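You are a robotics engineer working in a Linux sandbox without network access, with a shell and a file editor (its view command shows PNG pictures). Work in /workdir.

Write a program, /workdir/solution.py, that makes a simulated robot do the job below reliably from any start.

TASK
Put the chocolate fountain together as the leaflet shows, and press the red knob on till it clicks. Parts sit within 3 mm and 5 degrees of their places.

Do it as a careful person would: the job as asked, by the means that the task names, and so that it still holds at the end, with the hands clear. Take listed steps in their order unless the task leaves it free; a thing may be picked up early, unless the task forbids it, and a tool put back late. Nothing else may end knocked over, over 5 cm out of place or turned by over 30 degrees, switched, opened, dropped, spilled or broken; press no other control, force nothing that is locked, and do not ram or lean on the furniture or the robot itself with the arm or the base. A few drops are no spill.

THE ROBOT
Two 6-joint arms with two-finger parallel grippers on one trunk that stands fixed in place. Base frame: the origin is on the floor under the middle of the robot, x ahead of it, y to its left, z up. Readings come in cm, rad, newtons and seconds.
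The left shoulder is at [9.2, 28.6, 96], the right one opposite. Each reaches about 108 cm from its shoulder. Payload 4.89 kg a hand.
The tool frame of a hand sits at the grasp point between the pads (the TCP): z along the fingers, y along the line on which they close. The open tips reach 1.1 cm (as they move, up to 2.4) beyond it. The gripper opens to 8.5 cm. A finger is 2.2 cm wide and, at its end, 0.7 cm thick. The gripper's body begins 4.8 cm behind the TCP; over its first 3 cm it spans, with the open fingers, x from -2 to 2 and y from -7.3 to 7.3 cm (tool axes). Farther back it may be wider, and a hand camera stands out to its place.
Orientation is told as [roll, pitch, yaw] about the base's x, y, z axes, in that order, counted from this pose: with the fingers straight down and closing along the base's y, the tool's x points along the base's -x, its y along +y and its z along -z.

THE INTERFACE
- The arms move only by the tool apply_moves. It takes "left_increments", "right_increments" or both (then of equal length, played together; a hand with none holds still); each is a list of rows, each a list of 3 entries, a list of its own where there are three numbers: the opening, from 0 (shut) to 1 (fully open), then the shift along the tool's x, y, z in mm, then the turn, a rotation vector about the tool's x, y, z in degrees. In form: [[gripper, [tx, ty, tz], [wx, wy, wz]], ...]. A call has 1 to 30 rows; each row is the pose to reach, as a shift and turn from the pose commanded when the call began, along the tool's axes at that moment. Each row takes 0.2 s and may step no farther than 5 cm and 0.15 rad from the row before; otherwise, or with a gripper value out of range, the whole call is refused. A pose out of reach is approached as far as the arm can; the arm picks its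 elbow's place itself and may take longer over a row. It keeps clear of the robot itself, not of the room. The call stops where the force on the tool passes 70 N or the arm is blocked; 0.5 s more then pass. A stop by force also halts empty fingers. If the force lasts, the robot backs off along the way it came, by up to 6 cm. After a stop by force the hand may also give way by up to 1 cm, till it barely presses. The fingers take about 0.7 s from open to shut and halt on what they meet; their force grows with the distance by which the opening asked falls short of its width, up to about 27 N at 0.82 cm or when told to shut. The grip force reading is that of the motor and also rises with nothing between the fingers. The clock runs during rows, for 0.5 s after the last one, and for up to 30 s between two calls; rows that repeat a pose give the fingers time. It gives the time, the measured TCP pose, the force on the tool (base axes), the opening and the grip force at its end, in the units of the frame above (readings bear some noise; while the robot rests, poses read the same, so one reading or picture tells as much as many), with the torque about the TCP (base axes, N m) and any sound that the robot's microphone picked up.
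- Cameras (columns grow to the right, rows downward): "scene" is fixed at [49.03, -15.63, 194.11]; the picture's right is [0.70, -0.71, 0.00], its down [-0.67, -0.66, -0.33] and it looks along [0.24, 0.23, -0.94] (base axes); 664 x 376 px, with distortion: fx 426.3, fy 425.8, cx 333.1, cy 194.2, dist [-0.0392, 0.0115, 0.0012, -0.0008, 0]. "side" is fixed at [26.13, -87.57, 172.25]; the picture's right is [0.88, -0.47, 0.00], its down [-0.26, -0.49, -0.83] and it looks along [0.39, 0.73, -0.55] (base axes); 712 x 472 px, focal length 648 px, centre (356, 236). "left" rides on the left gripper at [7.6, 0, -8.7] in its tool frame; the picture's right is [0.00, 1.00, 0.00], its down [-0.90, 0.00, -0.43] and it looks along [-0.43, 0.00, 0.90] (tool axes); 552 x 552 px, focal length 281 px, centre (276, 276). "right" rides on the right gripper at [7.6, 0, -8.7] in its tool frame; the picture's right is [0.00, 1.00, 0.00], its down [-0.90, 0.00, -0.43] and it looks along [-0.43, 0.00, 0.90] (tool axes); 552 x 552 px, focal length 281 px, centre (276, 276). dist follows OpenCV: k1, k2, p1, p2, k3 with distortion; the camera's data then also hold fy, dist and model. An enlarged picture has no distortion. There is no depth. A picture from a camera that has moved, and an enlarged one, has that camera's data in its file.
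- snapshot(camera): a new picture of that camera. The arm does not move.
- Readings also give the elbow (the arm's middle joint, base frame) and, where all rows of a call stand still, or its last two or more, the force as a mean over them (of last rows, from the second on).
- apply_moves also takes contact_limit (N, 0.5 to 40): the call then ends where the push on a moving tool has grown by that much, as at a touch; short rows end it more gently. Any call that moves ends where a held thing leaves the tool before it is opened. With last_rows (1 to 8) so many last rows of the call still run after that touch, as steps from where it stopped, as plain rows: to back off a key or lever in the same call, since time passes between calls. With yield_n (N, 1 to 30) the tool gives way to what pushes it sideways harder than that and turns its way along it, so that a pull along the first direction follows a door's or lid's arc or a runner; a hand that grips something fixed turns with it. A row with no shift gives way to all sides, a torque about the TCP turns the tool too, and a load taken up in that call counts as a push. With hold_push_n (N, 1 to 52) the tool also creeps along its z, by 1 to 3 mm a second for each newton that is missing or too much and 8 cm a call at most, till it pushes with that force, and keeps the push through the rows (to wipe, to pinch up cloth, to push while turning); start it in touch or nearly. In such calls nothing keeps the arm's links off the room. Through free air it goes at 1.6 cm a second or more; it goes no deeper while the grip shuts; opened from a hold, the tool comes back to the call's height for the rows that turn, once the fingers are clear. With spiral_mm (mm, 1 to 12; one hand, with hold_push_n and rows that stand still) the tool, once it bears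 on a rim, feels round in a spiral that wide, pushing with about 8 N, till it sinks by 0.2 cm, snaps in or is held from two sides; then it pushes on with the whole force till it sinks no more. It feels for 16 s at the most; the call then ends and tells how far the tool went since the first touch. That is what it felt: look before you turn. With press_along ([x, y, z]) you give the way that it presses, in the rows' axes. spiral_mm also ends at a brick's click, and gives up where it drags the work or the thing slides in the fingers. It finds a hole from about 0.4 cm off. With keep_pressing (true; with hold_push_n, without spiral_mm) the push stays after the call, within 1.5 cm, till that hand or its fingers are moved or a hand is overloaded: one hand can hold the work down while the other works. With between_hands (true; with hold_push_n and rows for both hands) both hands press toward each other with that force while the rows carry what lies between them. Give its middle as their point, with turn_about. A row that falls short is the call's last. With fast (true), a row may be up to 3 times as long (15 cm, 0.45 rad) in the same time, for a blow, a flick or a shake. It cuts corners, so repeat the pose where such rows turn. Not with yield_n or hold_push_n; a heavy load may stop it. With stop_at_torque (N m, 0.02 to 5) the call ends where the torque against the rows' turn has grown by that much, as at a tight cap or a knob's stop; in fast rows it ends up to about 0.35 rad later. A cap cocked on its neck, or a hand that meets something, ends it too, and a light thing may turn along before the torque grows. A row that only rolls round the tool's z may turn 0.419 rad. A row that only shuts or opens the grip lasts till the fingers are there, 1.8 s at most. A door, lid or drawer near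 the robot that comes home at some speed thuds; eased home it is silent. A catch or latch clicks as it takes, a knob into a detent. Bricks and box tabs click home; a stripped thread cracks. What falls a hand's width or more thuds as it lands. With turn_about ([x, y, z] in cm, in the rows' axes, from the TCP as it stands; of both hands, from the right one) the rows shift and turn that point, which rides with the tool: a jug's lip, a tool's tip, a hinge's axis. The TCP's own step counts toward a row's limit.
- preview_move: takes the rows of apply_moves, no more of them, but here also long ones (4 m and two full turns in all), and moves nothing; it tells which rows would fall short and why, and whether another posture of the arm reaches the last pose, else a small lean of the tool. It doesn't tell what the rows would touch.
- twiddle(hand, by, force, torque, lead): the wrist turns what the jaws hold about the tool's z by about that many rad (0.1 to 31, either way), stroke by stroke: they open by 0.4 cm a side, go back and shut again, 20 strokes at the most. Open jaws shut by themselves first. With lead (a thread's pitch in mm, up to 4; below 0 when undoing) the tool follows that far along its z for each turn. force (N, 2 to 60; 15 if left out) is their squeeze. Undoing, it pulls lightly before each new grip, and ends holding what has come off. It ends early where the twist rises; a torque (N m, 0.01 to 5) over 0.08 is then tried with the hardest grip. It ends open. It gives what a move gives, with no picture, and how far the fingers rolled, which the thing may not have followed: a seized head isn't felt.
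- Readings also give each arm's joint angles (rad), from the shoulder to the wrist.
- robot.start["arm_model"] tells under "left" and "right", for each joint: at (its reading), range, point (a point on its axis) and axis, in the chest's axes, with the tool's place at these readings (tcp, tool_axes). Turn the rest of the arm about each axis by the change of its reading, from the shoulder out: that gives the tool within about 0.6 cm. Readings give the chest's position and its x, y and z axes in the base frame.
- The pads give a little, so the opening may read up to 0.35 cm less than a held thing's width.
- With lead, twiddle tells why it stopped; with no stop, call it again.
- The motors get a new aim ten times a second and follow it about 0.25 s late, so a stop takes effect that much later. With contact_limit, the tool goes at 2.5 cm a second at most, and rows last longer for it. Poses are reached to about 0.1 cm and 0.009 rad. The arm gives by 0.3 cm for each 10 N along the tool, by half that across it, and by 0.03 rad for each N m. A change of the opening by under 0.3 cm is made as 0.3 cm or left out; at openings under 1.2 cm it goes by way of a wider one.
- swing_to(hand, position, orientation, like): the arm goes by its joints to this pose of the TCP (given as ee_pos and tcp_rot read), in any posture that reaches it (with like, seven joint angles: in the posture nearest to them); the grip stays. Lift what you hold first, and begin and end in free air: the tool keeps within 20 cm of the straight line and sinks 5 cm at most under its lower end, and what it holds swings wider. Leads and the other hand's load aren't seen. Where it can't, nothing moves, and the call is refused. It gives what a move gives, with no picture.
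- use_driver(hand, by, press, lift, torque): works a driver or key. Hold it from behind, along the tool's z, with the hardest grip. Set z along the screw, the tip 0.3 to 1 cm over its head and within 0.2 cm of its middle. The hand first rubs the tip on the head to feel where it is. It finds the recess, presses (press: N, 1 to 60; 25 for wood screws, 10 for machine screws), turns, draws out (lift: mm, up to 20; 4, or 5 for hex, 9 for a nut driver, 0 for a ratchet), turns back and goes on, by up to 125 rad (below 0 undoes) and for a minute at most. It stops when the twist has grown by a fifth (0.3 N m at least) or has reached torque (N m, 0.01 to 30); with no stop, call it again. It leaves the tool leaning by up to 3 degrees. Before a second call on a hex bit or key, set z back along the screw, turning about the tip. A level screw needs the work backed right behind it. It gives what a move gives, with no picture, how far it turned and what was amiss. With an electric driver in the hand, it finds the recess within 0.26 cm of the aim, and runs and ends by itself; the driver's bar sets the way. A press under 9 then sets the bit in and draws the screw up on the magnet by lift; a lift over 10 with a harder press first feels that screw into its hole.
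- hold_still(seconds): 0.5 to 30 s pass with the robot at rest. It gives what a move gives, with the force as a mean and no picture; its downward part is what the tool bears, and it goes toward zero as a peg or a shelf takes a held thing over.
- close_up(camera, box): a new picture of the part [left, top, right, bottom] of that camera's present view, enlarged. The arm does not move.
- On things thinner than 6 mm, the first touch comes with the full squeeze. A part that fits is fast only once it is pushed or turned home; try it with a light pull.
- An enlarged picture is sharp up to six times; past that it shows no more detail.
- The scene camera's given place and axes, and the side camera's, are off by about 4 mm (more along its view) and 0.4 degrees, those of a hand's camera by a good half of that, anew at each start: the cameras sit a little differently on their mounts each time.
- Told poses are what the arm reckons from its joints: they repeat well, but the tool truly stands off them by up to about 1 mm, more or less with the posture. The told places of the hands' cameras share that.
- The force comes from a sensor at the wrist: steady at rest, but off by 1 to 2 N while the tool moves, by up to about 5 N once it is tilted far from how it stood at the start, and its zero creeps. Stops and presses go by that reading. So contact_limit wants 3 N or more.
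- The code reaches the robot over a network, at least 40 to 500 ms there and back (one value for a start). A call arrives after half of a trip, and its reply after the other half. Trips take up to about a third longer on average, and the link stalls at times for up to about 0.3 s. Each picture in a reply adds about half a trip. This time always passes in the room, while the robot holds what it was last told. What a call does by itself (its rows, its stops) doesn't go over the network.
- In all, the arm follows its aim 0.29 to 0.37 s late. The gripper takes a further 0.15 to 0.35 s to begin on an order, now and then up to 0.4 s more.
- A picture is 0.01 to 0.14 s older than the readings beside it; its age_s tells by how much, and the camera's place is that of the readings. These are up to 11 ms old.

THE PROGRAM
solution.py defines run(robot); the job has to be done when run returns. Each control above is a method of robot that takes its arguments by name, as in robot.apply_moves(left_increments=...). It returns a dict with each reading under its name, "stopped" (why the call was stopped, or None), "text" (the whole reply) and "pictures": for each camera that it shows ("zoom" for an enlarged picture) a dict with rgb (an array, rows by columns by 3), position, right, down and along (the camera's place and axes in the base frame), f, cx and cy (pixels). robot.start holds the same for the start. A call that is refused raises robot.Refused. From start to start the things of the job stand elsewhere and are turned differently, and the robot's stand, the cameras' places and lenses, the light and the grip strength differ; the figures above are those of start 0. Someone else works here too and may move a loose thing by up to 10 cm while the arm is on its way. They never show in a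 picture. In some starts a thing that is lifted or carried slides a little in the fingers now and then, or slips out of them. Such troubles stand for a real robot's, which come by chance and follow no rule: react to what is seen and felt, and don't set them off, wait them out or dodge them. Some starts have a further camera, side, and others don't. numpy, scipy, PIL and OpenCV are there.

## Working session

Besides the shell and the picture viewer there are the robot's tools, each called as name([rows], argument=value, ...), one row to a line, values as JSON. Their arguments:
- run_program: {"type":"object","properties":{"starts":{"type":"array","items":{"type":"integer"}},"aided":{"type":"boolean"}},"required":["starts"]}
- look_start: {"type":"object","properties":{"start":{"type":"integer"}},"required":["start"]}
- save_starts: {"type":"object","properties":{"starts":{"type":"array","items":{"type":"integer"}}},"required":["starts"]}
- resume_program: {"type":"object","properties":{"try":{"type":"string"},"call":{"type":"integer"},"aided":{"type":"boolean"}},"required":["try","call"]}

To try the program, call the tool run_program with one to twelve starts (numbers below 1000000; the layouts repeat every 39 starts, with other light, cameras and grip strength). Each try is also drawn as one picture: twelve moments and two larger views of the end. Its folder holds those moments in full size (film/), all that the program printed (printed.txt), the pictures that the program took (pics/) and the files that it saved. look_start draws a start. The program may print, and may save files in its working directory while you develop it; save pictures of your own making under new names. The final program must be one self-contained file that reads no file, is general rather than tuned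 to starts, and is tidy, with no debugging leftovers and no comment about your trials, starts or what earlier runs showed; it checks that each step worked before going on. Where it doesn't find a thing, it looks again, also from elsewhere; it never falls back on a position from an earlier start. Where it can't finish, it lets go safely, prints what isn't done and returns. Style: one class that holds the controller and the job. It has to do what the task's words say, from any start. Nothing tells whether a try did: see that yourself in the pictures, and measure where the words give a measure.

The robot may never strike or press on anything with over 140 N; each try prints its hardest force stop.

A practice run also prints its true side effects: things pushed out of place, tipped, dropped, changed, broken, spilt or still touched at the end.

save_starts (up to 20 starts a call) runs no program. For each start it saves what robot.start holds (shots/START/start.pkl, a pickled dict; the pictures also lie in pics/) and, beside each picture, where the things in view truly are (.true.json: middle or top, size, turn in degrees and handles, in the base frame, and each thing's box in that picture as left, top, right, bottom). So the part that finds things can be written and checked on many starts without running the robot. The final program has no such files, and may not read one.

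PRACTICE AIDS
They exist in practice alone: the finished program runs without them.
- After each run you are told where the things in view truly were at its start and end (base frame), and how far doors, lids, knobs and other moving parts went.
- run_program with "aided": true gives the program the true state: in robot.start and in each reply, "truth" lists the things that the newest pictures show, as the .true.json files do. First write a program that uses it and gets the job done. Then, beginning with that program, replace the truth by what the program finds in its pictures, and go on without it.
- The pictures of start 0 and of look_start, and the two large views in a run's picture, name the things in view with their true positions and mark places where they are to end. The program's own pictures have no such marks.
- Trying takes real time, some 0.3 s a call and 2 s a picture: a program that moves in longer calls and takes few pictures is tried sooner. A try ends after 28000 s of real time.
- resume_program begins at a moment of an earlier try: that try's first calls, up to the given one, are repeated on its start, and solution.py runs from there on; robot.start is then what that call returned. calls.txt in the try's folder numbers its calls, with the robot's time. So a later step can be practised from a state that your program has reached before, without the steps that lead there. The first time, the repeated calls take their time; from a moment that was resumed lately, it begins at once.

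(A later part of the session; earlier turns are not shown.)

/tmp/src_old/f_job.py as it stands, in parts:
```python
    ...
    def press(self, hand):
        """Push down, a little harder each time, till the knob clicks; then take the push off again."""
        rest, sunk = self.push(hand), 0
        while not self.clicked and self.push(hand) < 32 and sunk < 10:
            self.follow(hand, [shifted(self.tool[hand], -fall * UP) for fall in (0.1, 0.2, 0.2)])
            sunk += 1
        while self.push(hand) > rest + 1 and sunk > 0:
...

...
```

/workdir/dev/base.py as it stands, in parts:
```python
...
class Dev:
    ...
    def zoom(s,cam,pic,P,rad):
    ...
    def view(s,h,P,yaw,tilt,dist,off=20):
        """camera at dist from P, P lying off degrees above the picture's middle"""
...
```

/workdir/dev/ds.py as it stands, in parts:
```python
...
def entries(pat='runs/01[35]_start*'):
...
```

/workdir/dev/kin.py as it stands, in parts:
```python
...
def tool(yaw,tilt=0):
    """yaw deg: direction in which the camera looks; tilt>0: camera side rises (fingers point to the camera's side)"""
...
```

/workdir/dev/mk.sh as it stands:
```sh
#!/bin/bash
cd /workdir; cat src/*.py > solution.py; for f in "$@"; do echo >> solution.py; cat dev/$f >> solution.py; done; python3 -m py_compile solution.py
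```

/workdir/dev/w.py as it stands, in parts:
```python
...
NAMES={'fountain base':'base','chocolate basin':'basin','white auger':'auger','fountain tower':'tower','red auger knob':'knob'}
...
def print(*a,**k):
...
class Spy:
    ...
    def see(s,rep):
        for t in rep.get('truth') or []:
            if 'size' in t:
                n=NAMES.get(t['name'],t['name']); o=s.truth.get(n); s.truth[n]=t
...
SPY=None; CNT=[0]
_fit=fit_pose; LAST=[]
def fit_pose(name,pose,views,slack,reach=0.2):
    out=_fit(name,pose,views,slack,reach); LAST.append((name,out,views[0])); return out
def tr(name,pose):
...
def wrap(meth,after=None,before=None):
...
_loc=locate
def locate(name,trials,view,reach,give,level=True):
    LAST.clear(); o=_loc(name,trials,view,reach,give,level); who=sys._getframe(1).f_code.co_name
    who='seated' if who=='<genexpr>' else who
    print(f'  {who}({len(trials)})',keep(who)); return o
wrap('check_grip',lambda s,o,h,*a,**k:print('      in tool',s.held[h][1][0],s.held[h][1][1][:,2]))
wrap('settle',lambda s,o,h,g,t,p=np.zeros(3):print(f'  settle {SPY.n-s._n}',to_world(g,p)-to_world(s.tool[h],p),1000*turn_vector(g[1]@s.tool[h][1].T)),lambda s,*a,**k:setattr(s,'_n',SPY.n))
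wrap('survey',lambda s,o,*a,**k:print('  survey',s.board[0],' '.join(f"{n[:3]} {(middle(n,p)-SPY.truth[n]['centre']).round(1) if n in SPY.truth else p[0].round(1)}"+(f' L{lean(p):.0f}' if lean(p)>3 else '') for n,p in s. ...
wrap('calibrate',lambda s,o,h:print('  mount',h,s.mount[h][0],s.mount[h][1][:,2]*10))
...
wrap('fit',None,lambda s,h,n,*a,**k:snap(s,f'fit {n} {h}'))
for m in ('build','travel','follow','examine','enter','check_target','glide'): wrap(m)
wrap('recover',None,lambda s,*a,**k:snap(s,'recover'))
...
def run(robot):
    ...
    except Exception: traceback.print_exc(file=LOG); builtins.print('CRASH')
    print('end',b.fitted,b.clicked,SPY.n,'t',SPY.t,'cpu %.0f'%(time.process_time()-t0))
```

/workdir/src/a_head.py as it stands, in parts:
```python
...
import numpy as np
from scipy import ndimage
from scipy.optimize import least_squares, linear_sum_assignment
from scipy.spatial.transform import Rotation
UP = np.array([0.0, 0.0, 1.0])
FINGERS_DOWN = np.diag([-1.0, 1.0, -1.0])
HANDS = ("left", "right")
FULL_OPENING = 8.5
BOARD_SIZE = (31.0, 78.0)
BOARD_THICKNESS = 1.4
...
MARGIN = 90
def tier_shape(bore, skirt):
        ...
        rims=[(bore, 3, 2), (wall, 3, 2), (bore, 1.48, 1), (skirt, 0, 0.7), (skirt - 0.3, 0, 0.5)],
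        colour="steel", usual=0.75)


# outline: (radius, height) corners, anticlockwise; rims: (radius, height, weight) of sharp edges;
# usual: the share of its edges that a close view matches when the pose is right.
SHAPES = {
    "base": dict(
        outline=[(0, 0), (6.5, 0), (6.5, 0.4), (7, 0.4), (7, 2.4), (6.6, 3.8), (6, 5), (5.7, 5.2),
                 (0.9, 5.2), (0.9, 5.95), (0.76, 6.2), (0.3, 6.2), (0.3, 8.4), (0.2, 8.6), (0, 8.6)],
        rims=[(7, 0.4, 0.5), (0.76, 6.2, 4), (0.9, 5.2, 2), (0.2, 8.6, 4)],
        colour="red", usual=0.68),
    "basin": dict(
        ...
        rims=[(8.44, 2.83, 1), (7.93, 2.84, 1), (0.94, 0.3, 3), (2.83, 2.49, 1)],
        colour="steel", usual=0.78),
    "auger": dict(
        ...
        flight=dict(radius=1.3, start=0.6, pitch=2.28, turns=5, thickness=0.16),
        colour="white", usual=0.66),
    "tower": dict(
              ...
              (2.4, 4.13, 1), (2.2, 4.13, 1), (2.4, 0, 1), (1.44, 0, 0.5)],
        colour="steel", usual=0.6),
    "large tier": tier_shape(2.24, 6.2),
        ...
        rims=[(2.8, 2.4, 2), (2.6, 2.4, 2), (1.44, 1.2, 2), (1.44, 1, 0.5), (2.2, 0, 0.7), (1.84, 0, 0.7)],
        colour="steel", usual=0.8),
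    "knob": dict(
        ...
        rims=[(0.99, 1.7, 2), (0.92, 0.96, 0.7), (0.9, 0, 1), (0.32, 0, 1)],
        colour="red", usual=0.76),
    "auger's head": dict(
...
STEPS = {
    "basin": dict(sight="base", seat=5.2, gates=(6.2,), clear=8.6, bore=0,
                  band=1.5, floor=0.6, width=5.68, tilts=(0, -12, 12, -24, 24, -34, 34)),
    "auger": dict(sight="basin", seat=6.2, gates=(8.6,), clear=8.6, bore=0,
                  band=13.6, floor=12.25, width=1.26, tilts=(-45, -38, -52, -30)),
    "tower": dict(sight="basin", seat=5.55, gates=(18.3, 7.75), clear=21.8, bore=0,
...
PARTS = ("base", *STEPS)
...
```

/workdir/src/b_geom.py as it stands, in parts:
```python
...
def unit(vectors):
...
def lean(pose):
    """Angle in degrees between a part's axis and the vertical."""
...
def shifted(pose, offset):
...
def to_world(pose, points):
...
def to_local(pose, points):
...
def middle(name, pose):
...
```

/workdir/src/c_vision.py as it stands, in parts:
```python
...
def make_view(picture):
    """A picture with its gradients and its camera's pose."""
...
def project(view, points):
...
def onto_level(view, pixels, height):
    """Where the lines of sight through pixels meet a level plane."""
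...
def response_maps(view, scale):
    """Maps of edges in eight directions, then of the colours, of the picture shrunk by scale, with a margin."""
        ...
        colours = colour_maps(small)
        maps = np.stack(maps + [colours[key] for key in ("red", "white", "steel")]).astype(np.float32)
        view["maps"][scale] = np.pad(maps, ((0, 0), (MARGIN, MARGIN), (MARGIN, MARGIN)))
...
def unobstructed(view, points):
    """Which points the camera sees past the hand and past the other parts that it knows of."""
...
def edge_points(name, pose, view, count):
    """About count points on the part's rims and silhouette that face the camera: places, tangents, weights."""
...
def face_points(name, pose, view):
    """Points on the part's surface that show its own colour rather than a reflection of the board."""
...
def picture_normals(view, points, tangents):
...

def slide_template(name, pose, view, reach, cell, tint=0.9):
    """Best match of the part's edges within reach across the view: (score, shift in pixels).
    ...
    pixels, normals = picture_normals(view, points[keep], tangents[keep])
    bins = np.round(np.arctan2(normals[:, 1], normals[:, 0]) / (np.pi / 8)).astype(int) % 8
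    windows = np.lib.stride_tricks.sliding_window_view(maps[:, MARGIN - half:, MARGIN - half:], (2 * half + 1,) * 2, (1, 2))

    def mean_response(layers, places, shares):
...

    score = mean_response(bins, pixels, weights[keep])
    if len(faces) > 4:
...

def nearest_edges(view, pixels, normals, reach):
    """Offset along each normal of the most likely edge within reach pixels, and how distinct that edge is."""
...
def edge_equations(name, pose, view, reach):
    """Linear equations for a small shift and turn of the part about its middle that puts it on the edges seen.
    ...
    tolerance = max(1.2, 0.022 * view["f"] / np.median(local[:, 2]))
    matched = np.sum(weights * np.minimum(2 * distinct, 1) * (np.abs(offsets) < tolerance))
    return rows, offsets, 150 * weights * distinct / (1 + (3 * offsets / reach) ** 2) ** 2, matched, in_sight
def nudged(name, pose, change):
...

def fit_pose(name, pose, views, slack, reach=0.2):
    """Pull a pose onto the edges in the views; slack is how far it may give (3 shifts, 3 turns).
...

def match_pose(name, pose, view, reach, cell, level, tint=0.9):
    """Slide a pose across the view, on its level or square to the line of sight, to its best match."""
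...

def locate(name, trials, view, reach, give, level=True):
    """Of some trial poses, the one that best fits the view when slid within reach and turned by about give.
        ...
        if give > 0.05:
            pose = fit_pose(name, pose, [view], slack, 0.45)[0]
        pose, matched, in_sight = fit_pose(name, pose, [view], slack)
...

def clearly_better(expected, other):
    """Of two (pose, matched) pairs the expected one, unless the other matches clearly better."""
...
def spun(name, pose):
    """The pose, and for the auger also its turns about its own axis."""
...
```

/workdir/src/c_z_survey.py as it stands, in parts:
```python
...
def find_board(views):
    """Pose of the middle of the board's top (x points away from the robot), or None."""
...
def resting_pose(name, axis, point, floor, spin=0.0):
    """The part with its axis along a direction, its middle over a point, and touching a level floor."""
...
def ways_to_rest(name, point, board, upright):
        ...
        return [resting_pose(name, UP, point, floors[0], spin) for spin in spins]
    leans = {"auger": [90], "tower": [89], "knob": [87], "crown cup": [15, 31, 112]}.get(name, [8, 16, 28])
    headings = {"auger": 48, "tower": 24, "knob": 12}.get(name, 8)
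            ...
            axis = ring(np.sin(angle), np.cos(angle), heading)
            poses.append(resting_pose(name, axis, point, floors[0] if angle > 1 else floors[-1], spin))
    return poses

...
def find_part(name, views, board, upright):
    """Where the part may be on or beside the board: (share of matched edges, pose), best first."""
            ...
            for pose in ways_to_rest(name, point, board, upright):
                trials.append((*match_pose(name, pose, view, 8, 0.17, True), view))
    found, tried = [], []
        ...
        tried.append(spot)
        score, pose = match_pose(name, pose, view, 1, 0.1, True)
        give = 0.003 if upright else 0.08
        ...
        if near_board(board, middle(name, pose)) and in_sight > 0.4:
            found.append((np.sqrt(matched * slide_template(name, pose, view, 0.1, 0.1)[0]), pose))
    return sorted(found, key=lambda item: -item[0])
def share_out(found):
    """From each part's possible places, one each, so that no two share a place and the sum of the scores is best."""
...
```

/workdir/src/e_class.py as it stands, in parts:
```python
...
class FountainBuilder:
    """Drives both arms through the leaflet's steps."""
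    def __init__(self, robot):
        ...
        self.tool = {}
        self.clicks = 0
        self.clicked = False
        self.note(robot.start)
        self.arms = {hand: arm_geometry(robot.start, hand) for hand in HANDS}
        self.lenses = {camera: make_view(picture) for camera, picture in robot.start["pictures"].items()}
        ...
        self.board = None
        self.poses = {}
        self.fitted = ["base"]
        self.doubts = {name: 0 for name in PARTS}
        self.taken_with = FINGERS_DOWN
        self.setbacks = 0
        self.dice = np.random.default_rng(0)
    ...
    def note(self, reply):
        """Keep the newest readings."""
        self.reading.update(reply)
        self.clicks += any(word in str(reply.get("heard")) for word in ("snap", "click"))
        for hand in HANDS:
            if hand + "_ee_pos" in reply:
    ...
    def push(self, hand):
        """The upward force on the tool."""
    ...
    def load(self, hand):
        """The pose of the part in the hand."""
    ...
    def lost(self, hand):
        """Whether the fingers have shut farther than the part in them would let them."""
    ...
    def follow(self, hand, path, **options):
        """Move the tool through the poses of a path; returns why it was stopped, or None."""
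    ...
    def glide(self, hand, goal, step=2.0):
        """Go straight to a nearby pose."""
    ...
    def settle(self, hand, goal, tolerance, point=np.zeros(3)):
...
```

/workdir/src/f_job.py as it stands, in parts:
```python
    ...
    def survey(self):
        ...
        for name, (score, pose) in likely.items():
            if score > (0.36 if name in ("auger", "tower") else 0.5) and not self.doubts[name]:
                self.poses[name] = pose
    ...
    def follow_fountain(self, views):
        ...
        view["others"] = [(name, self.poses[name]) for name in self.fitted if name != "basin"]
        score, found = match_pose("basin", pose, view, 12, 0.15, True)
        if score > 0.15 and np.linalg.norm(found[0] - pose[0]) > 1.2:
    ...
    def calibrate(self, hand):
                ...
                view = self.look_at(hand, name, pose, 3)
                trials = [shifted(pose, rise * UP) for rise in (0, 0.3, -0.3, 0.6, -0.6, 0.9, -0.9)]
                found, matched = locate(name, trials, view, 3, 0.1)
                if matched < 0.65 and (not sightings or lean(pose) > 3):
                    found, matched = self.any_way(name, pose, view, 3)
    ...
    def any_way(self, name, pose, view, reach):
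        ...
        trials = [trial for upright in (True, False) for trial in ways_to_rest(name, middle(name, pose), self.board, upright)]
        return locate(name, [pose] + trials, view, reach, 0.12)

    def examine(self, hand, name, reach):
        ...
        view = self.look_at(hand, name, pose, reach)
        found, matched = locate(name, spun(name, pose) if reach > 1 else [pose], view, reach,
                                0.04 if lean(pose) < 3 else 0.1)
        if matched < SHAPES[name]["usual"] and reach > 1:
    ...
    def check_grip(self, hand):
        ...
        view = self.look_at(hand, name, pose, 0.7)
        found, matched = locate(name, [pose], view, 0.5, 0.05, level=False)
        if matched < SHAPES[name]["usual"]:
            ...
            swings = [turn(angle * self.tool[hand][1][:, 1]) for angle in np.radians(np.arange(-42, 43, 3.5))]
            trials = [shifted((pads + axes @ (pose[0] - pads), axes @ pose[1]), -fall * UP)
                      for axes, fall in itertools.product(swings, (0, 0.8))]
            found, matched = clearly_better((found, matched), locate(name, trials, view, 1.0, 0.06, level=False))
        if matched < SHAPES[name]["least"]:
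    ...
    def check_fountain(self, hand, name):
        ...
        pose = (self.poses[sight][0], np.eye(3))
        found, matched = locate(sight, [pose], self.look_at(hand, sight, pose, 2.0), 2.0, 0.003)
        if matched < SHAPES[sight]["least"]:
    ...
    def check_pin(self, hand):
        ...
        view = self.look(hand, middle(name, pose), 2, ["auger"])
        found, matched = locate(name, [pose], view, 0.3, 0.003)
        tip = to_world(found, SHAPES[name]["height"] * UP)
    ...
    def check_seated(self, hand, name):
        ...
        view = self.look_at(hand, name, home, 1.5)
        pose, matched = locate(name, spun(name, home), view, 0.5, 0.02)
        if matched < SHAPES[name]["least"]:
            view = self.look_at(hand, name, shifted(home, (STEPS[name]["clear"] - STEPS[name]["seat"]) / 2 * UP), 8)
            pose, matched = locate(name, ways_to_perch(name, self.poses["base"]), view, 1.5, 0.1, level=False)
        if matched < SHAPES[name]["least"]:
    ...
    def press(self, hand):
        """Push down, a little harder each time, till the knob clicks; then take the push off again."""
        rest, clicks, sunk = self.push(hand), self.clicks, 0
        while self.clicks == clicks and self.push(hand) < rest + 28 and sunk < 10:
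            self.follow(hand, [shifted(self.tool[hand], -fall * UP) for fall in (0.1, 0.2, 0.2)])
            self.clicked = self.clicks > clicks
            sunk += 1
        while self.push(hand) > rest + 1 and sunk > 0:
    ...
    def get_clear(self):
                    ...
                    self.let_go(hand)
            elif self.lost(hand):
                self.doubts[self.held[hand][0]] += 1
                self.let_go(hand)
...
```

```bash
cd /workdir && python3 - <<'E'
def sub(f,a,b,c=1):
    s=open(f).read(); assert a in s,(f,a); open(f,'w').write(s.replace(a,b,c))
sub('src/e_class.py',"        self.clicks = 0\n        self.clicked = False\n        self.note(robot.start)\n","        self.fitted = [\"base\"]\n        self.clicked = False\n        self.note(robot.start)\n")
sub('src/e_class.py',"        self.poses = {}\n        self.fitted = [\"base\"]\n","        self.poses = {}\n")
sub('src/e_class.py','''        self.clicks += any(word in str(reply.get("heard")) for word in ("snap", "click"))
''','''        if "crown cup" in self.fitted and any(word in str(reply.get("heard")) for word in ("snap", "click")):
            self.clicked = True
''')
sub('src/f_job.py','''        rest, clicks, sunk = self.push(hand), self.clicks, 0
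        while self.clicks == clicks and self.push(hand) < rest + 28 and sunk < 10:
            self.follow(hand, [shifted(self.tool[hand], -fall * UP) for fall in (0.1, 0.2, 0.2)])
            self.clicked = self.clicks > clicks
''','''        rest, sunk = self.push(hand), 0
        while not self.clicked and self.push(hand) < rest + 28 and sunk < 10:
            self.follow(hand, [shifted(self.tool[hand], -fall * UP) for fall in (0.1, 0.2, 0.2)])
''')
sub('src/f_job.py',"        self.clicked = self.clicks > clicks\n","")
sub('src/f_job.py',"            elif self.lost(hand):\n","            elif self.lost(hand) or self.clicked:\n")
sub('dev/w.py',"for m in ('build','travel','follow','examine','enter','check_target','glide'): wrap(m)","for m in ('travel','follow','examine','enter','check_fountain','glide','line_up','approach','press','draw_off'): wrap(m)\nwrap('set_down',None,lambda s,h:print('  set_down'))")
sub('dev/w.py',"print('end',b.fitted,b.clicked,SPY.n,'t',SPY.t,'cpu %.0f'%(time.process_time()-t0))","import resource; print('end',len(b.fitted),b.clicked,SPY.n,'t',SPY.t,'cpu %.0f'%(time.process_time()-t0),'MB',resource.getrusage(0).ru_maxrss//1024)")
sub('dev/w.py',"if n not in s.fitted[1:])))","if n not in s.fitted[1:] and n!='peg')))")
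sub('dev/w.py',"wrap('check_grip',lambda s,o,h,*a,**k:print('      in tool',s.held[h][1][0],s.held[h][1][1][:,2]))\n","wrap('check_grip')\n")
sub('dev/w.py',"if 'size' in t:","if 'size' in t and t['name']!='lid':")
E
cat > dev/t4.py <<'E'
exec(open('/workdir/dev/lib.py').read())
from PIL import Image
import resource
def pic(f):
    j=json.load(open(f[:-4]+'.json')); j['rgb']=np.array(Image.open(f).convert('RGB')); return j
d=sys.argv[1]; s=int(d.split('start')[1])%39
fs=sorted(_g.glob(d+'/pics/*zoom.png'))[:4]
print({k:v for k,v in pic(fs[0]).items() if k!='rgb'}.keys())
T={NAMES.get(t['name'],t['name']):t for t in json.load(open(f'shots/{s}/pics/000_scene.true.json')) if 'centre' in t}
V=[make_view(pic(f)) for f in fs]; b=find_board(V[:1]); V=V[1:]
t=time.time()
L=share_out({n:find_part(n,V,b,True) for n in PARTS}); print('%.0fs'%(time.time()-t))
sure={n:p for n,(q,p) in L.items() if q>(0.36 if n in('auger','tower') else .5)}
print({n:(round(float(q),2),round(float(np.linalg.norm(middle(n,p)-T[n]['centre'])),1)) for n,(q,p) in L.items()})
for n in PARTS:
    if n in sure: continue
    for v in V: v['others']=list(sure.items())
    t=time.time(); O=sorted(find_part(n,V,b,True)+find_part(n,V,b,False),key=lambda o:-o[0])
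    print(n,'%.0fs'%(time.time()-t),[(round(float(q),2),round(float(np.linalg.norm(middle(n,p)-T[n]['centre'])),1),round(lean(p))) for q,p in O[:12]])
print(resource.getrusage(0).ru_maxrss//1024,'MB')
E
for s in 14 3 6; do python3 dev/t4.py runs/015_start$s; done
```

```text
dict_keys(['position', 'right', 'down', 'along', 'f', 'cx', 'cy', 'age_s'])
12s
dict_keys(['position', 'right', 'down', 'along', 'f', 'cx', 'cy', 'age_s'])
11s
dict_keys(['position', 'right', 'down', 'along', 'f', 'cx', 'cy', 'age_s'])
10sTraceback (most recent call last):
  File "/workdir/dev/t4.py", line 14, in <module>
    print({n:(round(float(q),2),round(float(np.linalg.norm(middle(n,p)-T[n]['centre'])),1)) for n,(q,p) in L.items()})
                                                                       ~^^^
KeyError: 'base'
Traceback (most recent call last):
  File "/workdir/dev/t4.py", line 14, in <module>
    print({n:(round(float(q),2),round(float(np.linalg.norm(middle(n,p)-T[n]['centre'])),1)) for n,(q,p) in L.items()})
                                                                       ~^^^
KeyError: 'base'
Traceback (most recent call last):
  File "/workdir/dev/t4.py", line 14, in <module>
    print({n:(round(float(q),2),round(float(np.linalg.norm(middle(n,p)-T[n]['centre'])),1)) for n,(q,p) in L.items()})
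                                                                       ~^^^
KeyError: 'base'
```

```bash
cd /workdir && python3 - <<'E'
import json
print([ (t['name'],list(t)) for t in json.load(open('shots/14/pics/000_scene.true.json'))][:6])
E
sed -i "s/ if 'centre' in t}/ if 'centre' in t or 'middle' in t}; T.setdefault('base',{'centre':np.zeros(3)})/" dev/t4.py
```

```text
Traceback (most recent call last):
  File "<stdin>", line 2, in <module>
TypeError: string indices must be integers, not 'str'
```

```bash
cd /workdir && python3 - <<'E'
import json
j=json.load(open('shots/14/pics/000_scene.true.json')); print(list(j)); print(j['things'][:3])
E
sed -i "s/000_scene.true.json')) if 'centre' in t or 'middle' in t}; T.setdefault('base',{'centre':np.zeros(3)})/000_scene.true.json'))['things'] if 'size' in t}; T.setdefault('knob',{'centre':np.array([55.9,33.1,91])})/" dev/t4.py; for s in 14 3 6; do python3 dev/t4.py runs/015_start$s | tail -n +2; done
```

```text
['time_s', 'things']
[{'name': 'fountain base', 'centre': [70.2, 8.0, 95.7], 'size': [14.0, 14.6, 8.6], 'yaw': -90.0, 'tilt': 0, 'foot_top_z': [91.4, 100.0], 'box': [266, 190, 331, 257]}, {'name': 'chocolate basin', 'centre': [72.1, 35.5, 92.8], 'size': [16.6, 16.6, 2.9], 'yaw': 4.0, 'tilt': 0, 'foot_top_z': [91.4, 94.3], 'box': [130, 215, 211, 296]}, {'name': 'white auger', 'centre': [82.0, 21.5, 99.2], 'size': [2.6, 2.6, 15.6], 'yaw': -90.0, 'tilt': 0, 'foot_top_z': [91.4, 107.0], 'box': [207, 171, 231, 198]}]
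10s
{'base': (0.49, 0.6), 'basin': (0.66, 0.7), 'auger': (0.4, 0.6), 'tower': (0.48, 0.6), 'large tier': (0.57, 1.2), 'medium tier': (0.58, 1.0), 'small tier': (0.53, 0.9), 'crown cup': (0.44, 1.7), 'knob': (0.4, 1.5)}
base 17s [(0.49, 0.6, 1), (0.49, 0.6, 0), (0.41, 2.3, 178), (0.28, 0.9, 179), (0.17, 4.9, 0), (0.16, 2.1, 0), (0.16, 4.9, 2), (0.16, 2.1, 1), (0.14, 7.4, 9), (0.14, 6.8, 28), (0.13, 28.9, 9), (0.13, 6.7, 17)]
crown cup 16s [(0.75, 34.4, 112), (0.75, 32.9, 112), (0.75, 32.9, 112), (0.7, 9.7, 110), (0.68, 10.0, 110), (0.67, 12.5, 110), (0.6, 1.1, 34), (0.6, 1.1, 34), (0.57, 29.0, 110), (0.57, 75.0, 110), (0.55, 69.8, 110), (0.47, 1.3, 15)]
knob 11s [(0.42, 0.8, 6), (0.4, 22.8, 85), (0.4, 1.5, 0), (0.4, 28.6, 83), (0.4, 28.6, 83), (0.37, 31.2, 84), (0.36, 23.2, 85), (0.34, 31.1, 85), (0.34, 1.5, 84), (0.31, 1.5, 173), (0.3, 26.7, 81), (0.28, 1.5, 86)]
244 MB
10s
{'base': (0.51, 0.6), 'basin': (0.68, 0.6), 'auger': (0.41, 0.6), 'tower': (0.44, 0.6), 'large tier': (0.65, 0.8), 'medium tier': (0.63, 0.8), 'small tier': (0.57, 0.7), 'crown cup': (0.4, 1.1), 'knob': (0.63, 0.6)}
crown cup 15s [(0.71, 10.9, 118), (0.67, 31.8, 113), (0.63, 0.9, 35), (0.63, 0.9, 35), (0.6, 68.1, 113), (0.59, 70.0, 113), (0.49, 1.2, 18), (0.47, 57.2, 115), (0.45, 1.0, 29), (0.4, 59.5, 177), (0.4, 59.5, 177), (0.4, 1.1, 0)]
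244 MB
10s
{'base': (0.44, 0.1), 'basin': (0.55, 0.5), 'auger': (0.45, 0.4), 'tower': (0.48, 0.4), 'large tier': (0.47, 0.3), 'medium tier': (0.59, 0.2), 'small tier': (0.53, 0.4), 'crown cup': (0.6, 0.2), 'knob': (0.63, 0.5)}
base 17s [(0.48, 1.5, 0), (0.45, 0.1, 1), (0.45, 0.1, 1), (0.44, 0.1, 0), (0.44, 0.1, 0), (0.44, 0.1, 0), (0.41, 0.7, 7), (0.38, 2.1, 179), (0.32, 1.2, 28), (0.27, 5.2, 16), (0.18, 5.0, 10), (0.17, 4.7, 0)]
large tier 14s [(0.67, 0.6, 12), (0.65, 0.4, 16), (0.65, 0.4, 16), (0.59, 0.5, 14), (0.47, 0.3, 0), (0.46, 0.5, 0), (0.45, 65.8, 0), (0.44, 65.8, 0), (0.44, 65.8, 0), (0.44, 65.8, 0), (0.38, 64.7, 14), (0.36, 19.7, 16)]
244 MB
```

```bash
cd /workdir && python3 - <<'E'
def sub(f,a,b,c=1):
    s=open(f).read(); assert a in s,(f,a); open(f,'w').write(s.replace(a,b,c))
f='src/c_vision.py'
sub(f,'def slide_template(','''def direction_bins(normals, weights):
    """Each edge's direction in eighths of a half turn, and shares in which no one direction outweighs the rest."""
    bins = np.round(np.arctan2(normals[:, 1], normals[:, 0]) / (np.pi / 8)).astype(int) % 8
    totals = ndimage.convolve1d(np.bincount(bins, weights / weights.sum(), 8), (0.25, 0.5, 0.25), mode="wrap")
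    shares = weights / (totals[bins] + 0.05)
    return bins, shares / shares.sum()


def slide_template(''')
sub(f,"    bins = np.round(np.arctan2(normals[:, 1], normals[:, 0]) / (np.pi / 8)).astype(int) % 8\n    windows","    bins, shares = direction_bins(normals, weights[keep])\n    windows")
sub(f,"score = mean_response(bins, pixels, weights[keep])","score = mean_response(bins, pixels, shares)")
sub(f,"matched = np.sum(weights * np.minimum","matched = np.sum(direction_bins(normals, weights)[1] * np.minimum")
f='src/c_z_survey.py'
sub(f,'"crown cup": [15, 31, 112]}','"crown cup": [15, 31]}')
sub(f,'''            poses.append(resting_pose(name, axis, point, floors[0] if angle > 1 else floors[-1], spin))
''','''            poses += [resting_pose(name, axis, point, floor, spin) for floor in floors[0 if angle > 1 else -1:]]
''')
E
cat > dev/t5.py <<'E'
exec(open('/workdir/dev/lib.py').read()); exec(open('/workdir/dev/ds.py').read())
import collections
E=[e for e in entries() if np.linalg.norm(e['err'][:2])<.8 and abs(e['lean']-e['tt'])<1.5 and e['n'] not in (50,152) and e['m']>.4 and not(e['who']=='check_grip' and 'tier' in e['name'] and e['s']<.6)]
rng=np.random.default_rng(0); R=collections.defaultdict(list); k=int(sys.argv[1])
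for e in E[k::2]:
    name,pose,v=load(e); who=e['who']
    reach={'examine':2.5,'check_target':2,'calibrate':3}.get(who,.5)
    t=shifted(pose,np.append(rng.uniform(-1,1,2)*min(reach*.4,.9),rng.uniform(-.1,.1)))
    p,m=locate(name,spun(name,t) if who!='check_grip' else [t],v,reach,.04,who!='check_grip')
    d=np.linalg.norm(middle(name,p)-middle(name,pose))
    # negative: the part expected 3.5 cm aside with a small reach
    side=v['pose'][1][:,0]*(1,1,0)
    pn,mn=locate(name,spun(name,shifted(pose,2.2*unit(side))),v,1,.04)
    R[name,who].append((e['m'],m,d,mn,e['f'][14:]))
pickle.dump(dict(R),open(f'/tmp/t5_{k}.pkl','wb'))
E
cat > dev/t5s.py <<'E'
import pickle,numpy as np,collections
R=collections.defaultdict(list)
for k in (0,1):
    for a,b in pickle.load(open(f'/tmp/t5_{k}.pkl','rb')).items(): R[a]+=b
for a in sorted(R):
    A=np.array([r[:4] for r in R[a]])
    print(a,len(A),'old %.2f/%.2f new %.2f/%.2f neg max %.2f'%(A[:,0].min(),np.median(A[:,0]),A[:,1].min(),np.median(A[:,1]),A[:,3].max()),[(r[4],round(r[2],2),round(r[1],2)) for r in R[a] if r[2]>.2])
E
time (python3 dev/t5.py 0 & python3 dev/t5.py 1; wait); python3 dev/t5s.py | sed 's/np.float64//g'
```

```text
('auger', 'check_grip') 22 old 0.62/0.72 new 0.64/0.72 neg max 0.24 []
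('auger', 'check_target') 2 old 0.43/0.55 new 0.22/0.30 neg max 0.35 []
('auger', 'examine') 10 old 0.70/0.79 new 0.67/0.75 neg max 0.20 []
('auger', 'seated') 12 old 0.62/0.70 new 0.59/0.70 neg max 0.19 [('015_start6/ov/023.pkl', (0.25), 0.7)]
('base', 'check_target') 14 old 0.44/0.75 new 0.18/0.77 neg max 0.34 [('015_start2/ov/019.pkl', (0.81), 0.18)]
('basin', 'calibrate') 30 old 0.53/0.91 new 0.23/0.91 neg max 0.18 [('015_start2/ov/003.pkl', (0.38), 0.47), ('015_start9/ov/003.pkl', (0.33), 0.54), ('015_start14/ov/002.pkl', (0.43), 0.46), ('015_start14/ov/004.pkl', (0.52), 0.23), ('015_start6/ov/003.pkl', (0.5), 0.55)]
('basin', 'check_grip') 18 old 0.69/0.83 new 0.31/0.80 neg max 0.19 [('015_start1/ov/008.pkl', (0.2), 0.31)]
('basin', 'check_target') 6 old 0.80/0.83 new 0.24/0.43 neg max 0.14 [('015_start13/ov/028.pkl', (0.55), 0.24), ('015_start14/ov/030.pkl', (0.52), 0.25)]
('basin', 'examine') 12 old 0.83/0.89 new 0.20/0.86 neg max 0.19 [('015_start2/ov/007.pkl', (0.72), 0.2), ('015_start9/ov/007.pkl', (0.51), 0.38), ('015_start6/ov/007.pkl', (0.24), 0.23)]
('basin', 'seated') 12 old 0.87/0.93 new 0.88/0.93 neg max 0.18 []
('crown cup', 'check_grip') 9 old 0.83/0.89 new 0.83/0.89 neg max 0.18 []
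('crown cup', 'examine') 6 old 0.94/0.96 new 0.94/0.96 neg max 0.13 []
('crown cup', 'seated') 6 old 0.91/0.94 new 0.91/0.94 neg max 0.15 []
('knob', 'check_grip') 5 old 0.77/0.80 new 0.72/0.74 neg max 0.34 []
('knob', 'examine') 6 old 0.92/0.96 new 0.84/0.94 neg max 0.30 []
('knob', 'seated') 2 old 0.91/0.92 new 0.88/0.88 neg max 0.22 []
('large tier', 'calibrate') 30 old 0.83/0.91 new 0.83/0.91 neg max 0.16 []
('large tier', 'check_grip') 8 old 0.81/0.83 new 0.82/0.84 neg max 0.23 []
('large tier', 'examine') 12 old 0.89/0.92 new 0.89/0.92 neg max 0.20 []
('large tier', 'seated') 7 old 0.83/0.85 new 0.83/0.85 neg max 0.23 []
('medium tier', 'check_grip') 7 old 0.87/0.89 new 0.87/0.89 neg max 0.15 []
('medium tier', 'examine') 8 old 0.89/0.93 new 0.89/0.93 neg max 0.16 []
('medium tier', 'seated') 6 old 0.84/0.89 new 0.85/0.89 neg max 0.21 []
('small tier', 'check_grip') 6 old 0.87/0.90 new 0.86/0.90 neg max 0.14 []
('small tier', 'examine') 6 old 0.87/0.93 new 0.87/0.92 neg max 0.13 []
('small tier', 'seated') 6 old 0.87/0.88 new 0.87/0.88 neg max 0.21 []
('tower', 'check_grip') 25 old 0.50/0.60 new 0.50/0.60 neg max 0.25 []
('tower', 'check_target') 23 old 0.64/0.83 new 0.22/0.64 neg max 0.26 [('015_start1/ov/040.pkl', (0.78), 0.51), ('015_start1/ov/071.pkl', (0.24), 0.31), ('015_start6/ov/078.pkl', (0.52), 0.39), ('015_start1/ov/049.pkl', (0.24), 0.74), ('015_start6/ov/054.pkl', (0.34), 0.57), ('015_start9/ov/070.pkl', (0.3), 0.4)]
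('tower', 'examine') 12 old 0.58/0.71 new 0.28/0.57 neg max 0.17 [('015_start13/ov/026.pkl', (0.24), 0.41), ('015_start14/ov/027.pkl', (0.98), 0.28), ('015_start2/ov/029.pkl', (0.32), 0.58), ('015_start9/ov/026.pkl', (0.24), 0.45)]
('tower', 'seated') 12 old 0.64/0.70 new 0.64/0.72 neg max 0.18 []
real	2m19.190s
user	4m31.228s
sys	0m3.350s
```

```bash
cd /workdir && python3 - <<'E'
def sub(f,a,b,c=1):
    s=open(f).read(); assert a in s,(f,a); open(f,'w').write(s.replace(a,b,c))
f='src/c_vision.py'
s=open(f).read(); i=s.index("def slide_template("); j=s.index("def nearest_edges")
s=s[:i]+'''def pixels_per_cm(name, pose, view):
    return view["f"] / max(to_local(view["pose"], middle(name, pose))[2], 1)


def template(name, pose, view):
    """The part's edges in sight: points, direction bins and shares; None if too little of it is in sight."""
    points, tangents, weights = edge_points(name, pose, view, 160)
    keep = unobstructed(view, points)
    if weights[keep].sum() < 0.15 * weights.sum() or keep.sum() < 8:
        return None
    return points[keep], *direction_bins(picture_normals(view, points[keep], tangents[keep])[1], weights[keep])


def match_far(name, pose, view, reach, cell):
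    """Slide a distant part's edges and colour over the picture, in steps of a cell: the best (score, pose)."""
    per_cm, edges = pixels_per_cm(name, pose, view), template(name, pose, view)
    if edges is None:
        return 0.0, pose
    scale = max(1, round(per_cm * cell))
    half = min(int(reach * per_cm / scale) + 1, MARGIN - 2)
    windows = sliding_window_view(response_maps(view, scale)[:, MARGIN - half:, MARGIN - half:], (2 * half + 1,) * 2, (1, 2))

    def mean_response(points, layers, shares):
        col, row = ((project(view, points) + 0.5) / scale).astype(int).T
        return np.tensordot((shares / shares.sum()).astype(np.float32), windows[layers, row, col], 1)

    score = mean_response(*edges)
    faces = face_points(name, pose, view)
    faces = faces[unobstructed(view, faces)]
    if len(faces) > 4:
        colour = SHAPES[name]["colour"]
        share = 0.3 if colour == "steel" else 0.9
        score *= 1 - share + share * mean_response(faces, 8 + COLOURS.index(colour), np.ones(len(faces)))
    row, col = np.unravel_index(score.argmax(), score.shape)
    centre = middle(name, pose)
    pixel = project(view, centre) + scale * (np.array([col, row]) - half)
    return float(score[row, col]), shifted(pose, onto_level(view, pixel, centre[2]) - centre)


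def match_near(name, pose, view, reach, rise):
    """Shift a nearby part by up to reach sideways and rise up or down: the (score, pose) that best fits the edges."""
    edges, cell = template(name, pose, view), min(0.06 + 0.02 * reach, SHAPES[name]["radius"] / 10)
    if edges is None:
        return 0.0, pose
    points, bins, shares = edges
    scale = max(1, round(pixels_per_cm(name, pose, view) * cell))
    maps, score, best = response_maps(view, scale), 0.0, np.zeros(3)
    level = np.linspace(-reach, reach, 2 * round(reach / cell) + 1)
    local = to_local(view["pose"], points).T.astype(np.float32)
    for height in np.linspace(-rise, rise, 2 * round(rise / cell / 2) + 1) if rise > cell else [0]:
        offsets = np.stack(np.meshgrid(level, level, height), -1).reshape(-1, 3)
        x, y, z = local[:, None] + (offsets @ view["pose"][1]).T[..., None].astype(np.float32)
        zoom = np.float32(view["f"] / scale) / np.maximum(z, 1)
        col, row = (np.clip(across * zoom + np.float32((centre + 0.5) / scale + MARGIN), 0, size - 1).astype(np.int32)
                    for across, centre, size in zip((x, y), view["centre"], maps.shape[:0:-1]))
        scores = maps[bins, row, col] @ shares.astype(np.float32)
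        if scores.max() > score:
            score, best = float(scores.max()), offsets[scores.argmax()]
    return score, shifted(pose, best)


'''+s[j:]
i=s.index("def match_pose("); j=s.index("def clearly_better")
s=s[:i]+'''def locate(name, trials, view, reach, rise, give):
    """Of some trial poses, the one that best fits the view when shifted (see match_near) and turned by about give.

    Returns the pose and the share of its edges that are matched.
    """
    starts = sorted((match_near(name, pose, view, reach, rise) for pose in trials), key=lambda item: -item[0])
    slack = (0.2, 0.2, 0.2, give, give, give + 0.3 * (name == "auger"))
    best = (trials[0], 0.0)
    for pose in [pose for _, pose in starts[:min(2 + len(trials) // 6, 8)]] + trials[:1]:
        if give > 0.05:
            pose = fit_pose(name, pose, view, slack, 0.45)[0]
        pose, matched, in_sight = fit_pose(name, pose, view, slack)
        best = max(best, (pose, matched * min(in_sight / 0.3, 1)), key=lambda item: item[1])
        if best[1] > 0.88:
            break
    return best


'''+s[j:]
i=s.index("def fit_pose("); j=s.index("def locate(")
s=s[:i]+'''def fit_pose(name, pose, view, slack, reach=0.2):
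    """Pull a pose onto the edges in the view; slack is how far it may give (3 shifts, 3 turns).

    Returns the pose, the share of matched edges and the share of edges in sight.
    """
    prior, total = np.diag(1 / np.square(slack)), np.zeros(6)
    for share in (1, 1, 0.7, 0.5, 0.35, 0.25, 0.18, 0.18, 0.18):
        pixels = max(2, share * reach * pixels_per_cm(name, pose, view))
        rows, offsets, weights, matched, in_sight = edge_equations(name, pose, view, pixels)
        change = np.linalg.solve(prior + rows.T @ (rows * weights[:, None]), rows.T @ (weights * offsets) - prior @ total)
        pose, total = nudged(name, pose, change), total + change
    return pose, float(matched), in_sight


'''+s[j:]
s=s.replace('[colours[key] for key in ("red", "white", "steel")]','[colours[key] for key in COLOURS]')
open(f,'w').write(s)
sub('src/a_head.py','HANDS = ("left", "right")\n','HANDS = ("left", "right")\nCOLOURS = ("red", "white", "steel")\n')
sub('src/a_head.py','from scipy import ndimage\n','from numpy.lib.stride_tricks import sliding_window_view\nfrom scipy import ndimage\n')
f='src/c_z_survey.py'
sub(f,"match_pose(name, pose, view, 8, 0.17, True)","match_far(name, pose, view, 8, 0.17)")
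sub(f,"score, pose = match_pose(name, pose, view, 1, 0.1, True)","pose = match_far(name, pose, view, 1, 0.1)[1]")
sub(f,"fit_pose(name, pose, [view],","fit_pose(name, pose, view,")
sub(f,"slide_template(name, pose, view, 0.1, 0.1)","match_far(name, pose, view, 0.1, 0.1)")
f='src/f_job.py'
sub(f,'match_pose("basin", pose, view, 12, 0.15, True)','match_far("basin", pose, view, 12, 0.15)')
sub(f,'''                trials = [shifted(pose, rise * UP) for rise in (0, 0.3, -0.3, 0.6, -0.6, 0.9, -0.9)]
                found, matched = locate(name, trials, view, 3, 0.1)
''','''                found, matched = locate(name, [pose], view, 3, 1, 0.1)
''')
sub(f,"locate(name, [pose] + trials, view, reach, 0.12)","locate(name, [pose] + trials, view, reach, 0.25, 0.12)")
sub(f,"if reach > 1 else [pose], view, reach,\n","if reach > 1 else [pose], view, reach, 0.25,\n")
sub(f,"locate(name, [pose], view, 0.5, 0.05, level=False)","locate(name, [pose], view, 0.5, 0.5, 0.05)")
sub(f,'''            trials = [shifted((pads + axes @ (pose[0] - pads), axes @ pose[1]), -fall * UP)
                      for axes, fall in itertools.product(swings, (0, 0.8))]
''','''            trials = [(pads + axes @ (pose[0] - pads), axes @ pose[1]) for axes in swings]
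''')
sub(f,"locate(name, trials, view, 1.0, 0.06, level=False)","locate(name, trials, view, 1.2, 1.2, 0.06)")
sub(f,"self.look_at(hand, sight, pose, 2.0), 2.0, 0.003)","self.look_at(hand, sight, pose, 2), 2, 0.3, 0.003)")
sub(f,"locate(name, [pose], view, 0.3, 0.003)","locate(name, [pose], view, 0.3, 0.15, 0.003)")
sub(f,"view, 0.5, 0.02)","view, 0.5, 0.3, 0.02)")
sub(f,"view, 1.5, 0.1, level=False)","view, 1.5, 0.6, 0.1)")
f='dev/w.py'
sub(f,'''def fit_pose(name,pose,views,slack,reach=0.2):
    out=_fit(name,pose,views,slack,reach); LAST.append((name,out,views[0])); return out''','''def fit_pose(name,pose,view,slack,reach=0.2):
    out=_fit(name,pose,view,slack,reach); LAST[:]=[max(LAST+[(name,out,view)],key=lambda l:l[1][1]*min(l[1][2]/.3,1))]; return out''')
sub(f,'''def locate(name,trials,view,reach,give,level=True):
    LAST.clear(); o=_loc(name,trials,view,reach,give,level);''','''def locate(name,trials,view,*a):
    LAST.clear(); o=_loc(name,trials,view,*a);''')
f='dev/t5.py'
sub(f,"v,reach,.04,who!='check_grip')","v,reach,.5 if who=='check_grip' else .25,.04)")
sub(f,"v,1,.04)","v,1,.25,.04)")
E
time (python3 dev/t5.py 0 & python3 dev/t5.py 1; wait); python3 dev/t5s.py | sed 's/np.float64//g'
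```

```text
('auger', 'check_grip') 22 old 0.62/0.72 new 0.63/0.72 neg max 0.27 []
('auger', 'check_target') 2 old 0.43/0.55 new 0.66/0.67 neg max 0.41 []
('auger', 'examine') 10 old 0.70/0.79 new 0.67/0.75 neg max 0.21 []
('auger', 'seated') 12 old 0.62/0.70 new 0.62/0.70 neg max 0.22 []
('base', 'check_target') 14 old 0.44/0.75 new 0.54/0.74 neg max 0.31 [('015_start14/ov/018.pkl', (0.2), 0.54), ('015_start14/ov/021.pkl', (0.26), 0.69), ('015_start2/ov/019.pkl', (0.43), 0.64), ('015_start2/ov/022.pkl', (0.24), 0.62), ('015_start13/ov/019.pkl', (0.29), 0.75)]
('basin', 'calibrate') 30 old 0.53/0.91 new 0.54/0.91 neg max 0.19 [('015_start6/ov/003.pkl', (0.69), 0.86)]
('basin', 'check_grip') 18 old 0.69/0.83 new 0.68/0.83 neg max 0.24 []
('basin', 'check_target') 6 old 0.80/0.83 new 0.81/0.85 neg max 0.16 []
('basin', 'examine') 12 old 0.83/0.89 new 0.82/0.89 neg max 0.22 []
('basin', 'seated') 12 old 0.87/0.93 new 0.88/0.93 neg max 0.15 []
('crown cup', 'check_grip') 9 old 0.83/0.89 new 0.83/0.89 neg max 0.15 []
('crown cup', 'examine') 6 old 0.94/0.96 new 0.94/0.96 neg max 0.11 []
('crown cup', 'seated') 6 old 0.91/0.94 new 0.91/0.94 neg max 0.13 []
('knob', 'check_grip') 5 old 0.77/0.80 new 0.73/0.74 neg max 0.34 []
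('knob', 'examine') 6 old 0.92/0.96 new 0.84/0.94 neg max 0.35 []
('knob', 'seated') 2 old 0.91/0.92 new 0.88/0.88 neg max 0.22 []
('large tier', 'calibrate') 30 old 0.83/0.91 new 0.83/0.91 neg max 0.15 []
('large tier', 'check_grip') 8 old 0.81/0.83 new 0.82/0.84 neg max 0.19 []
('large tier', 'examine') 12 old 0.89/0.92 new 0.89/0.92 neg max 0.19 []
('large tier', 'seated') 7 old 0.83/0.85 new 0.83/0.85 neg max 0.14 []
('medium tier', 'check_grip') 7 old 0.87/0.89 new 0.87/0.89 neg max 0.15 []
('medium tier', 'examine') 8 old 0.89/0.93 new 0.89/0.93 neg max 0.17 []
('medium tier', 'seated') 6 old 0.84/0.89 new 0.85/0.89 neg max 0.19 []
('small tier', 'check_grip') 6 old 0.87/0.90 new 0.86/0.90 neg max 0.17 []
('small tier', 'examine') 6 old 0.87/0.93 new 0.87/0.92 neg max 0.15 []
('small tier', 'seated') 6 old 0.87/0.88 new 0.87/0.89 neg max 0.23 []
('tower', 'check_grip') 25 old 0.50/0.60 new 0.51/0.61 neg max 0.34 []
('tower', 'check_target') 23 old 0.64/0.83 new 0.41/0.81 neg max 0.34 [('015_start1/ov/054.pkl', (0.34), 0.61), ('015_start9/ov/070.pkl', (0.21), 0.41)]
('tower', 'examine') 12 old 0.58/0.71 new 0.42/0.67 neg max 0.21 [('015_start6/ov/025.pkl', (0.28), 0.42)]
('tower', 'seated') 12 old 0.64/0.70 new 0.63/0.71 neg max 0.17 []
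real	2m54.287s
user	5m30.136s
sys	0m2.574s
```

```bash
cd /workdir && python3 - <<'E'
def sub(f,a,b,c=1):
    s=open(f).read(); assert a in s,(f,a); open(f,'w').write(s.replace(a,b,c))
f='src/c_vision.py'
sub(f,'''        if give > 0.05:
            pose = fit_pose''','''        if reach > 1:
            pose = match_near(name, pose, view, 0.5, 0.3)[1]
        if give > 0.05:
            pose = fit_pose''')
f='src/a_head.py'
sub(f,'colour="red", usual=0.68)','colour="red", usual=0.68, sure=0.38)')
sub(f,'colour="white", usual=0.66)','colour="white", usual=0.66, sure=0.34)')
sub(f,'colour="steel", usual=0.6)','colour="steel", usual=0.6, sure=0.38)')
sub(f,'colour="steel", usual=0.78)','colour="steel", usual=0.78, sure=0.5)')
sub(f,'colour="steel", usual=0.75)','colour="steel", usual=0.75, sure=0.5)')
sub(f,'colour="steel", usual=0.8)','colour="steel", usual=0.8, sure=0.5)')
sub(f,'colour="red", usual=0.76)','colour="red", usual=0.72, sure=0.5)')
sub(f,"# usual: the share of its edges that a close view matches when the pose is right.","# usual: the share of its edges that a close view matches when the pose is right; sure: the score in a distant\n# view that needs no closer look.")
sub('src/f_job.py','score > (0.36 if name in ("auger", "tower") else 0.5) and','score > SHAPES[name]["sure"] and')
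sub('dev/t4.py',"q>(0.36 if n in('auger','tower') else .5)","q>SHAPES[n]['sure']")
sub('dev/t5.py',"for e in E[k::2]:","for e in [e for e in E if e['name'] in sys.argv[2:] or len(sys.argv)<3][k::2]:")
E
(python3 dev/t5.py 0 tower & python3 dev/t5.py 1 tower; wait); python3 dev/t5s.py | sed 's/np.float64//g'; (python3 dev/t4.py runs/015_start14 | tail -n +3 & python3 dev/t4.py runs/015_start3 | tail -n +3; wait)
```

```text
('tower', 'check_grip') 25 old 0.50/0.60 new 0.49/0.63 neg max 0.34 []
('tower', 'check_target') 23 old 0.64/0.83 new 0.62/0.83 neg max 0.34 [('015_start14/ov/054.pkl', (0.29), 0.74), ('015_start6/ov/044.pkl', (0.28), 0.62), ('015_start9/ov/054.pkl', (0.33), 0.74)]
('tower', 'examine') 12 old 0.58/0.71 new 0.54/0.71 neg max 0.21 [('015_start2/ov/029.pkl', (0.2), 0.71)]
('tower', 'seated') 12 old 0.64/0.70 new 0.66/0.71 neg max 0.17 []
{'base': (0.51, 0.6), 'basin': (0.67, 0.6), 'auger': (0.39, 0.6), 'tower': (0.44, 0.6), 'large tier': (0.65, 0.8), 'medium tier': (0.63, 0.8), 'small tier': (0.57, 0.7), 'crown cup': (0.4, 1.1), 'knob': (0.63, 0.6)}
crown cup 37s [(0.63, 0.9, 35), (0.63, 0.9, 35), (0.49, 1.2, 18), (0.45, 1.0, 29), (0.4, 1.1, 0), (0.4, 1.1, 0), (0.4, 59.5, 177), (0.4, 59.5, 177), (0.35, 59.6, 2), (0.34, 59.6, 0), (0.32, 59.3, 0), (0.32, 25.5, 2)]
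243 MB
{'base': (0.51, 0.6), 'basin': (0.66, 0.7), 'auger': (0.38, 0.6), 'tower': (0.47, 0.6), 'large tier': (0.57, 1.2), 'medium tier': (0.58, 1.0), 'small tier': (0.53, 0.9), 'crown cup': (0.44, 1.7), 'knob': (0.4, 1.5)}
crown cup 37s [(0.61, 1.1, 34), (0.6, 1.1, 34), (0.47, 1.8, 35), (0.47, 1.3, 15), (0.44, 1.7, 0), (0.41, 59.9, 0), (0.41, 59.9, 0), (0.4, 59.9, 2), (0.39, 1.9, 0), (0.35, 16.6, 33), (0.31, 28.2, 0), (0.29, 28.1, 1)]
knob 18s [(0.42, 0.8, 6), (0.4, 1.5, 0), (0.32, 1.5, 173), (0.28, 0.9, 85), (0.27, 0.8, 87), (0.19, 16.0, 0)]
243 MB
```

```bash
cd /workdir && cat > dev/x2.py <<'E'
# tolerance experiment on one start: try each gate with deliberate offsets, then the spiral
if os.getcwd().endswith('start12'):
    _enter=FountainBuilder.enter
    def enter(self,hand,yaw,gate):
        name=self.held[hand][0]; step=STEPS[name]; inside=max(gate-.55,step['seat']+.25)
        for off in (.15,.3) if not(name in('large tier','medium tier') and gate>17) else ():
            self.settle(hand,shifted(self.aim(hand,yaw,gate+.4),np.array([off*.7,off*.7,0])),.035,to_world(self.held[hand][1],step['bore']*UP))
            r=self.lower(hand,inside,.1,5)
            print('XX',name,gate,off,'stopped' if r else 'passed',self.load(hand)[0]-self.on_axis(gate),self.reading[hand+'_wrist_force'])
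            if r and off>.2:
                self.follow(hand,[self.tool[hand]]*3,hold_push_n=8,spiral_mm=4,press_along=(self.tool[hand][1].T@-UP).tolist())
                print('XX text',[l[:200] for l in self.reading['text'].splitlines() if not l.startswith(('left','right','chest','time'))][:3])
                print('XX spiral',self.load(hand)[0]-self.on_axis(gate),self.reading[hand+'_wrist_force'])
            self.glide(hand,shifted(self.tool[hand],-UP*self.above(hand,gate+.55)),.4)
        if gate==step['gates'][0]: self.check_grip(hand)
        _enter(self,hand,yaw,gate)
    FountainBuilder.enter=enter
E
dev/mk.sh w.py x2.py; free -m; df -h /workdir | tail -1; du -sh runs
```

```text
               total        used        free      shared  buff/cache   available
Mem:            3987         365        3312          13         559        3622
Swap:              0           0           0
/dev/vda        252G  2.8G   79G   4% /
1.3G	runs
```

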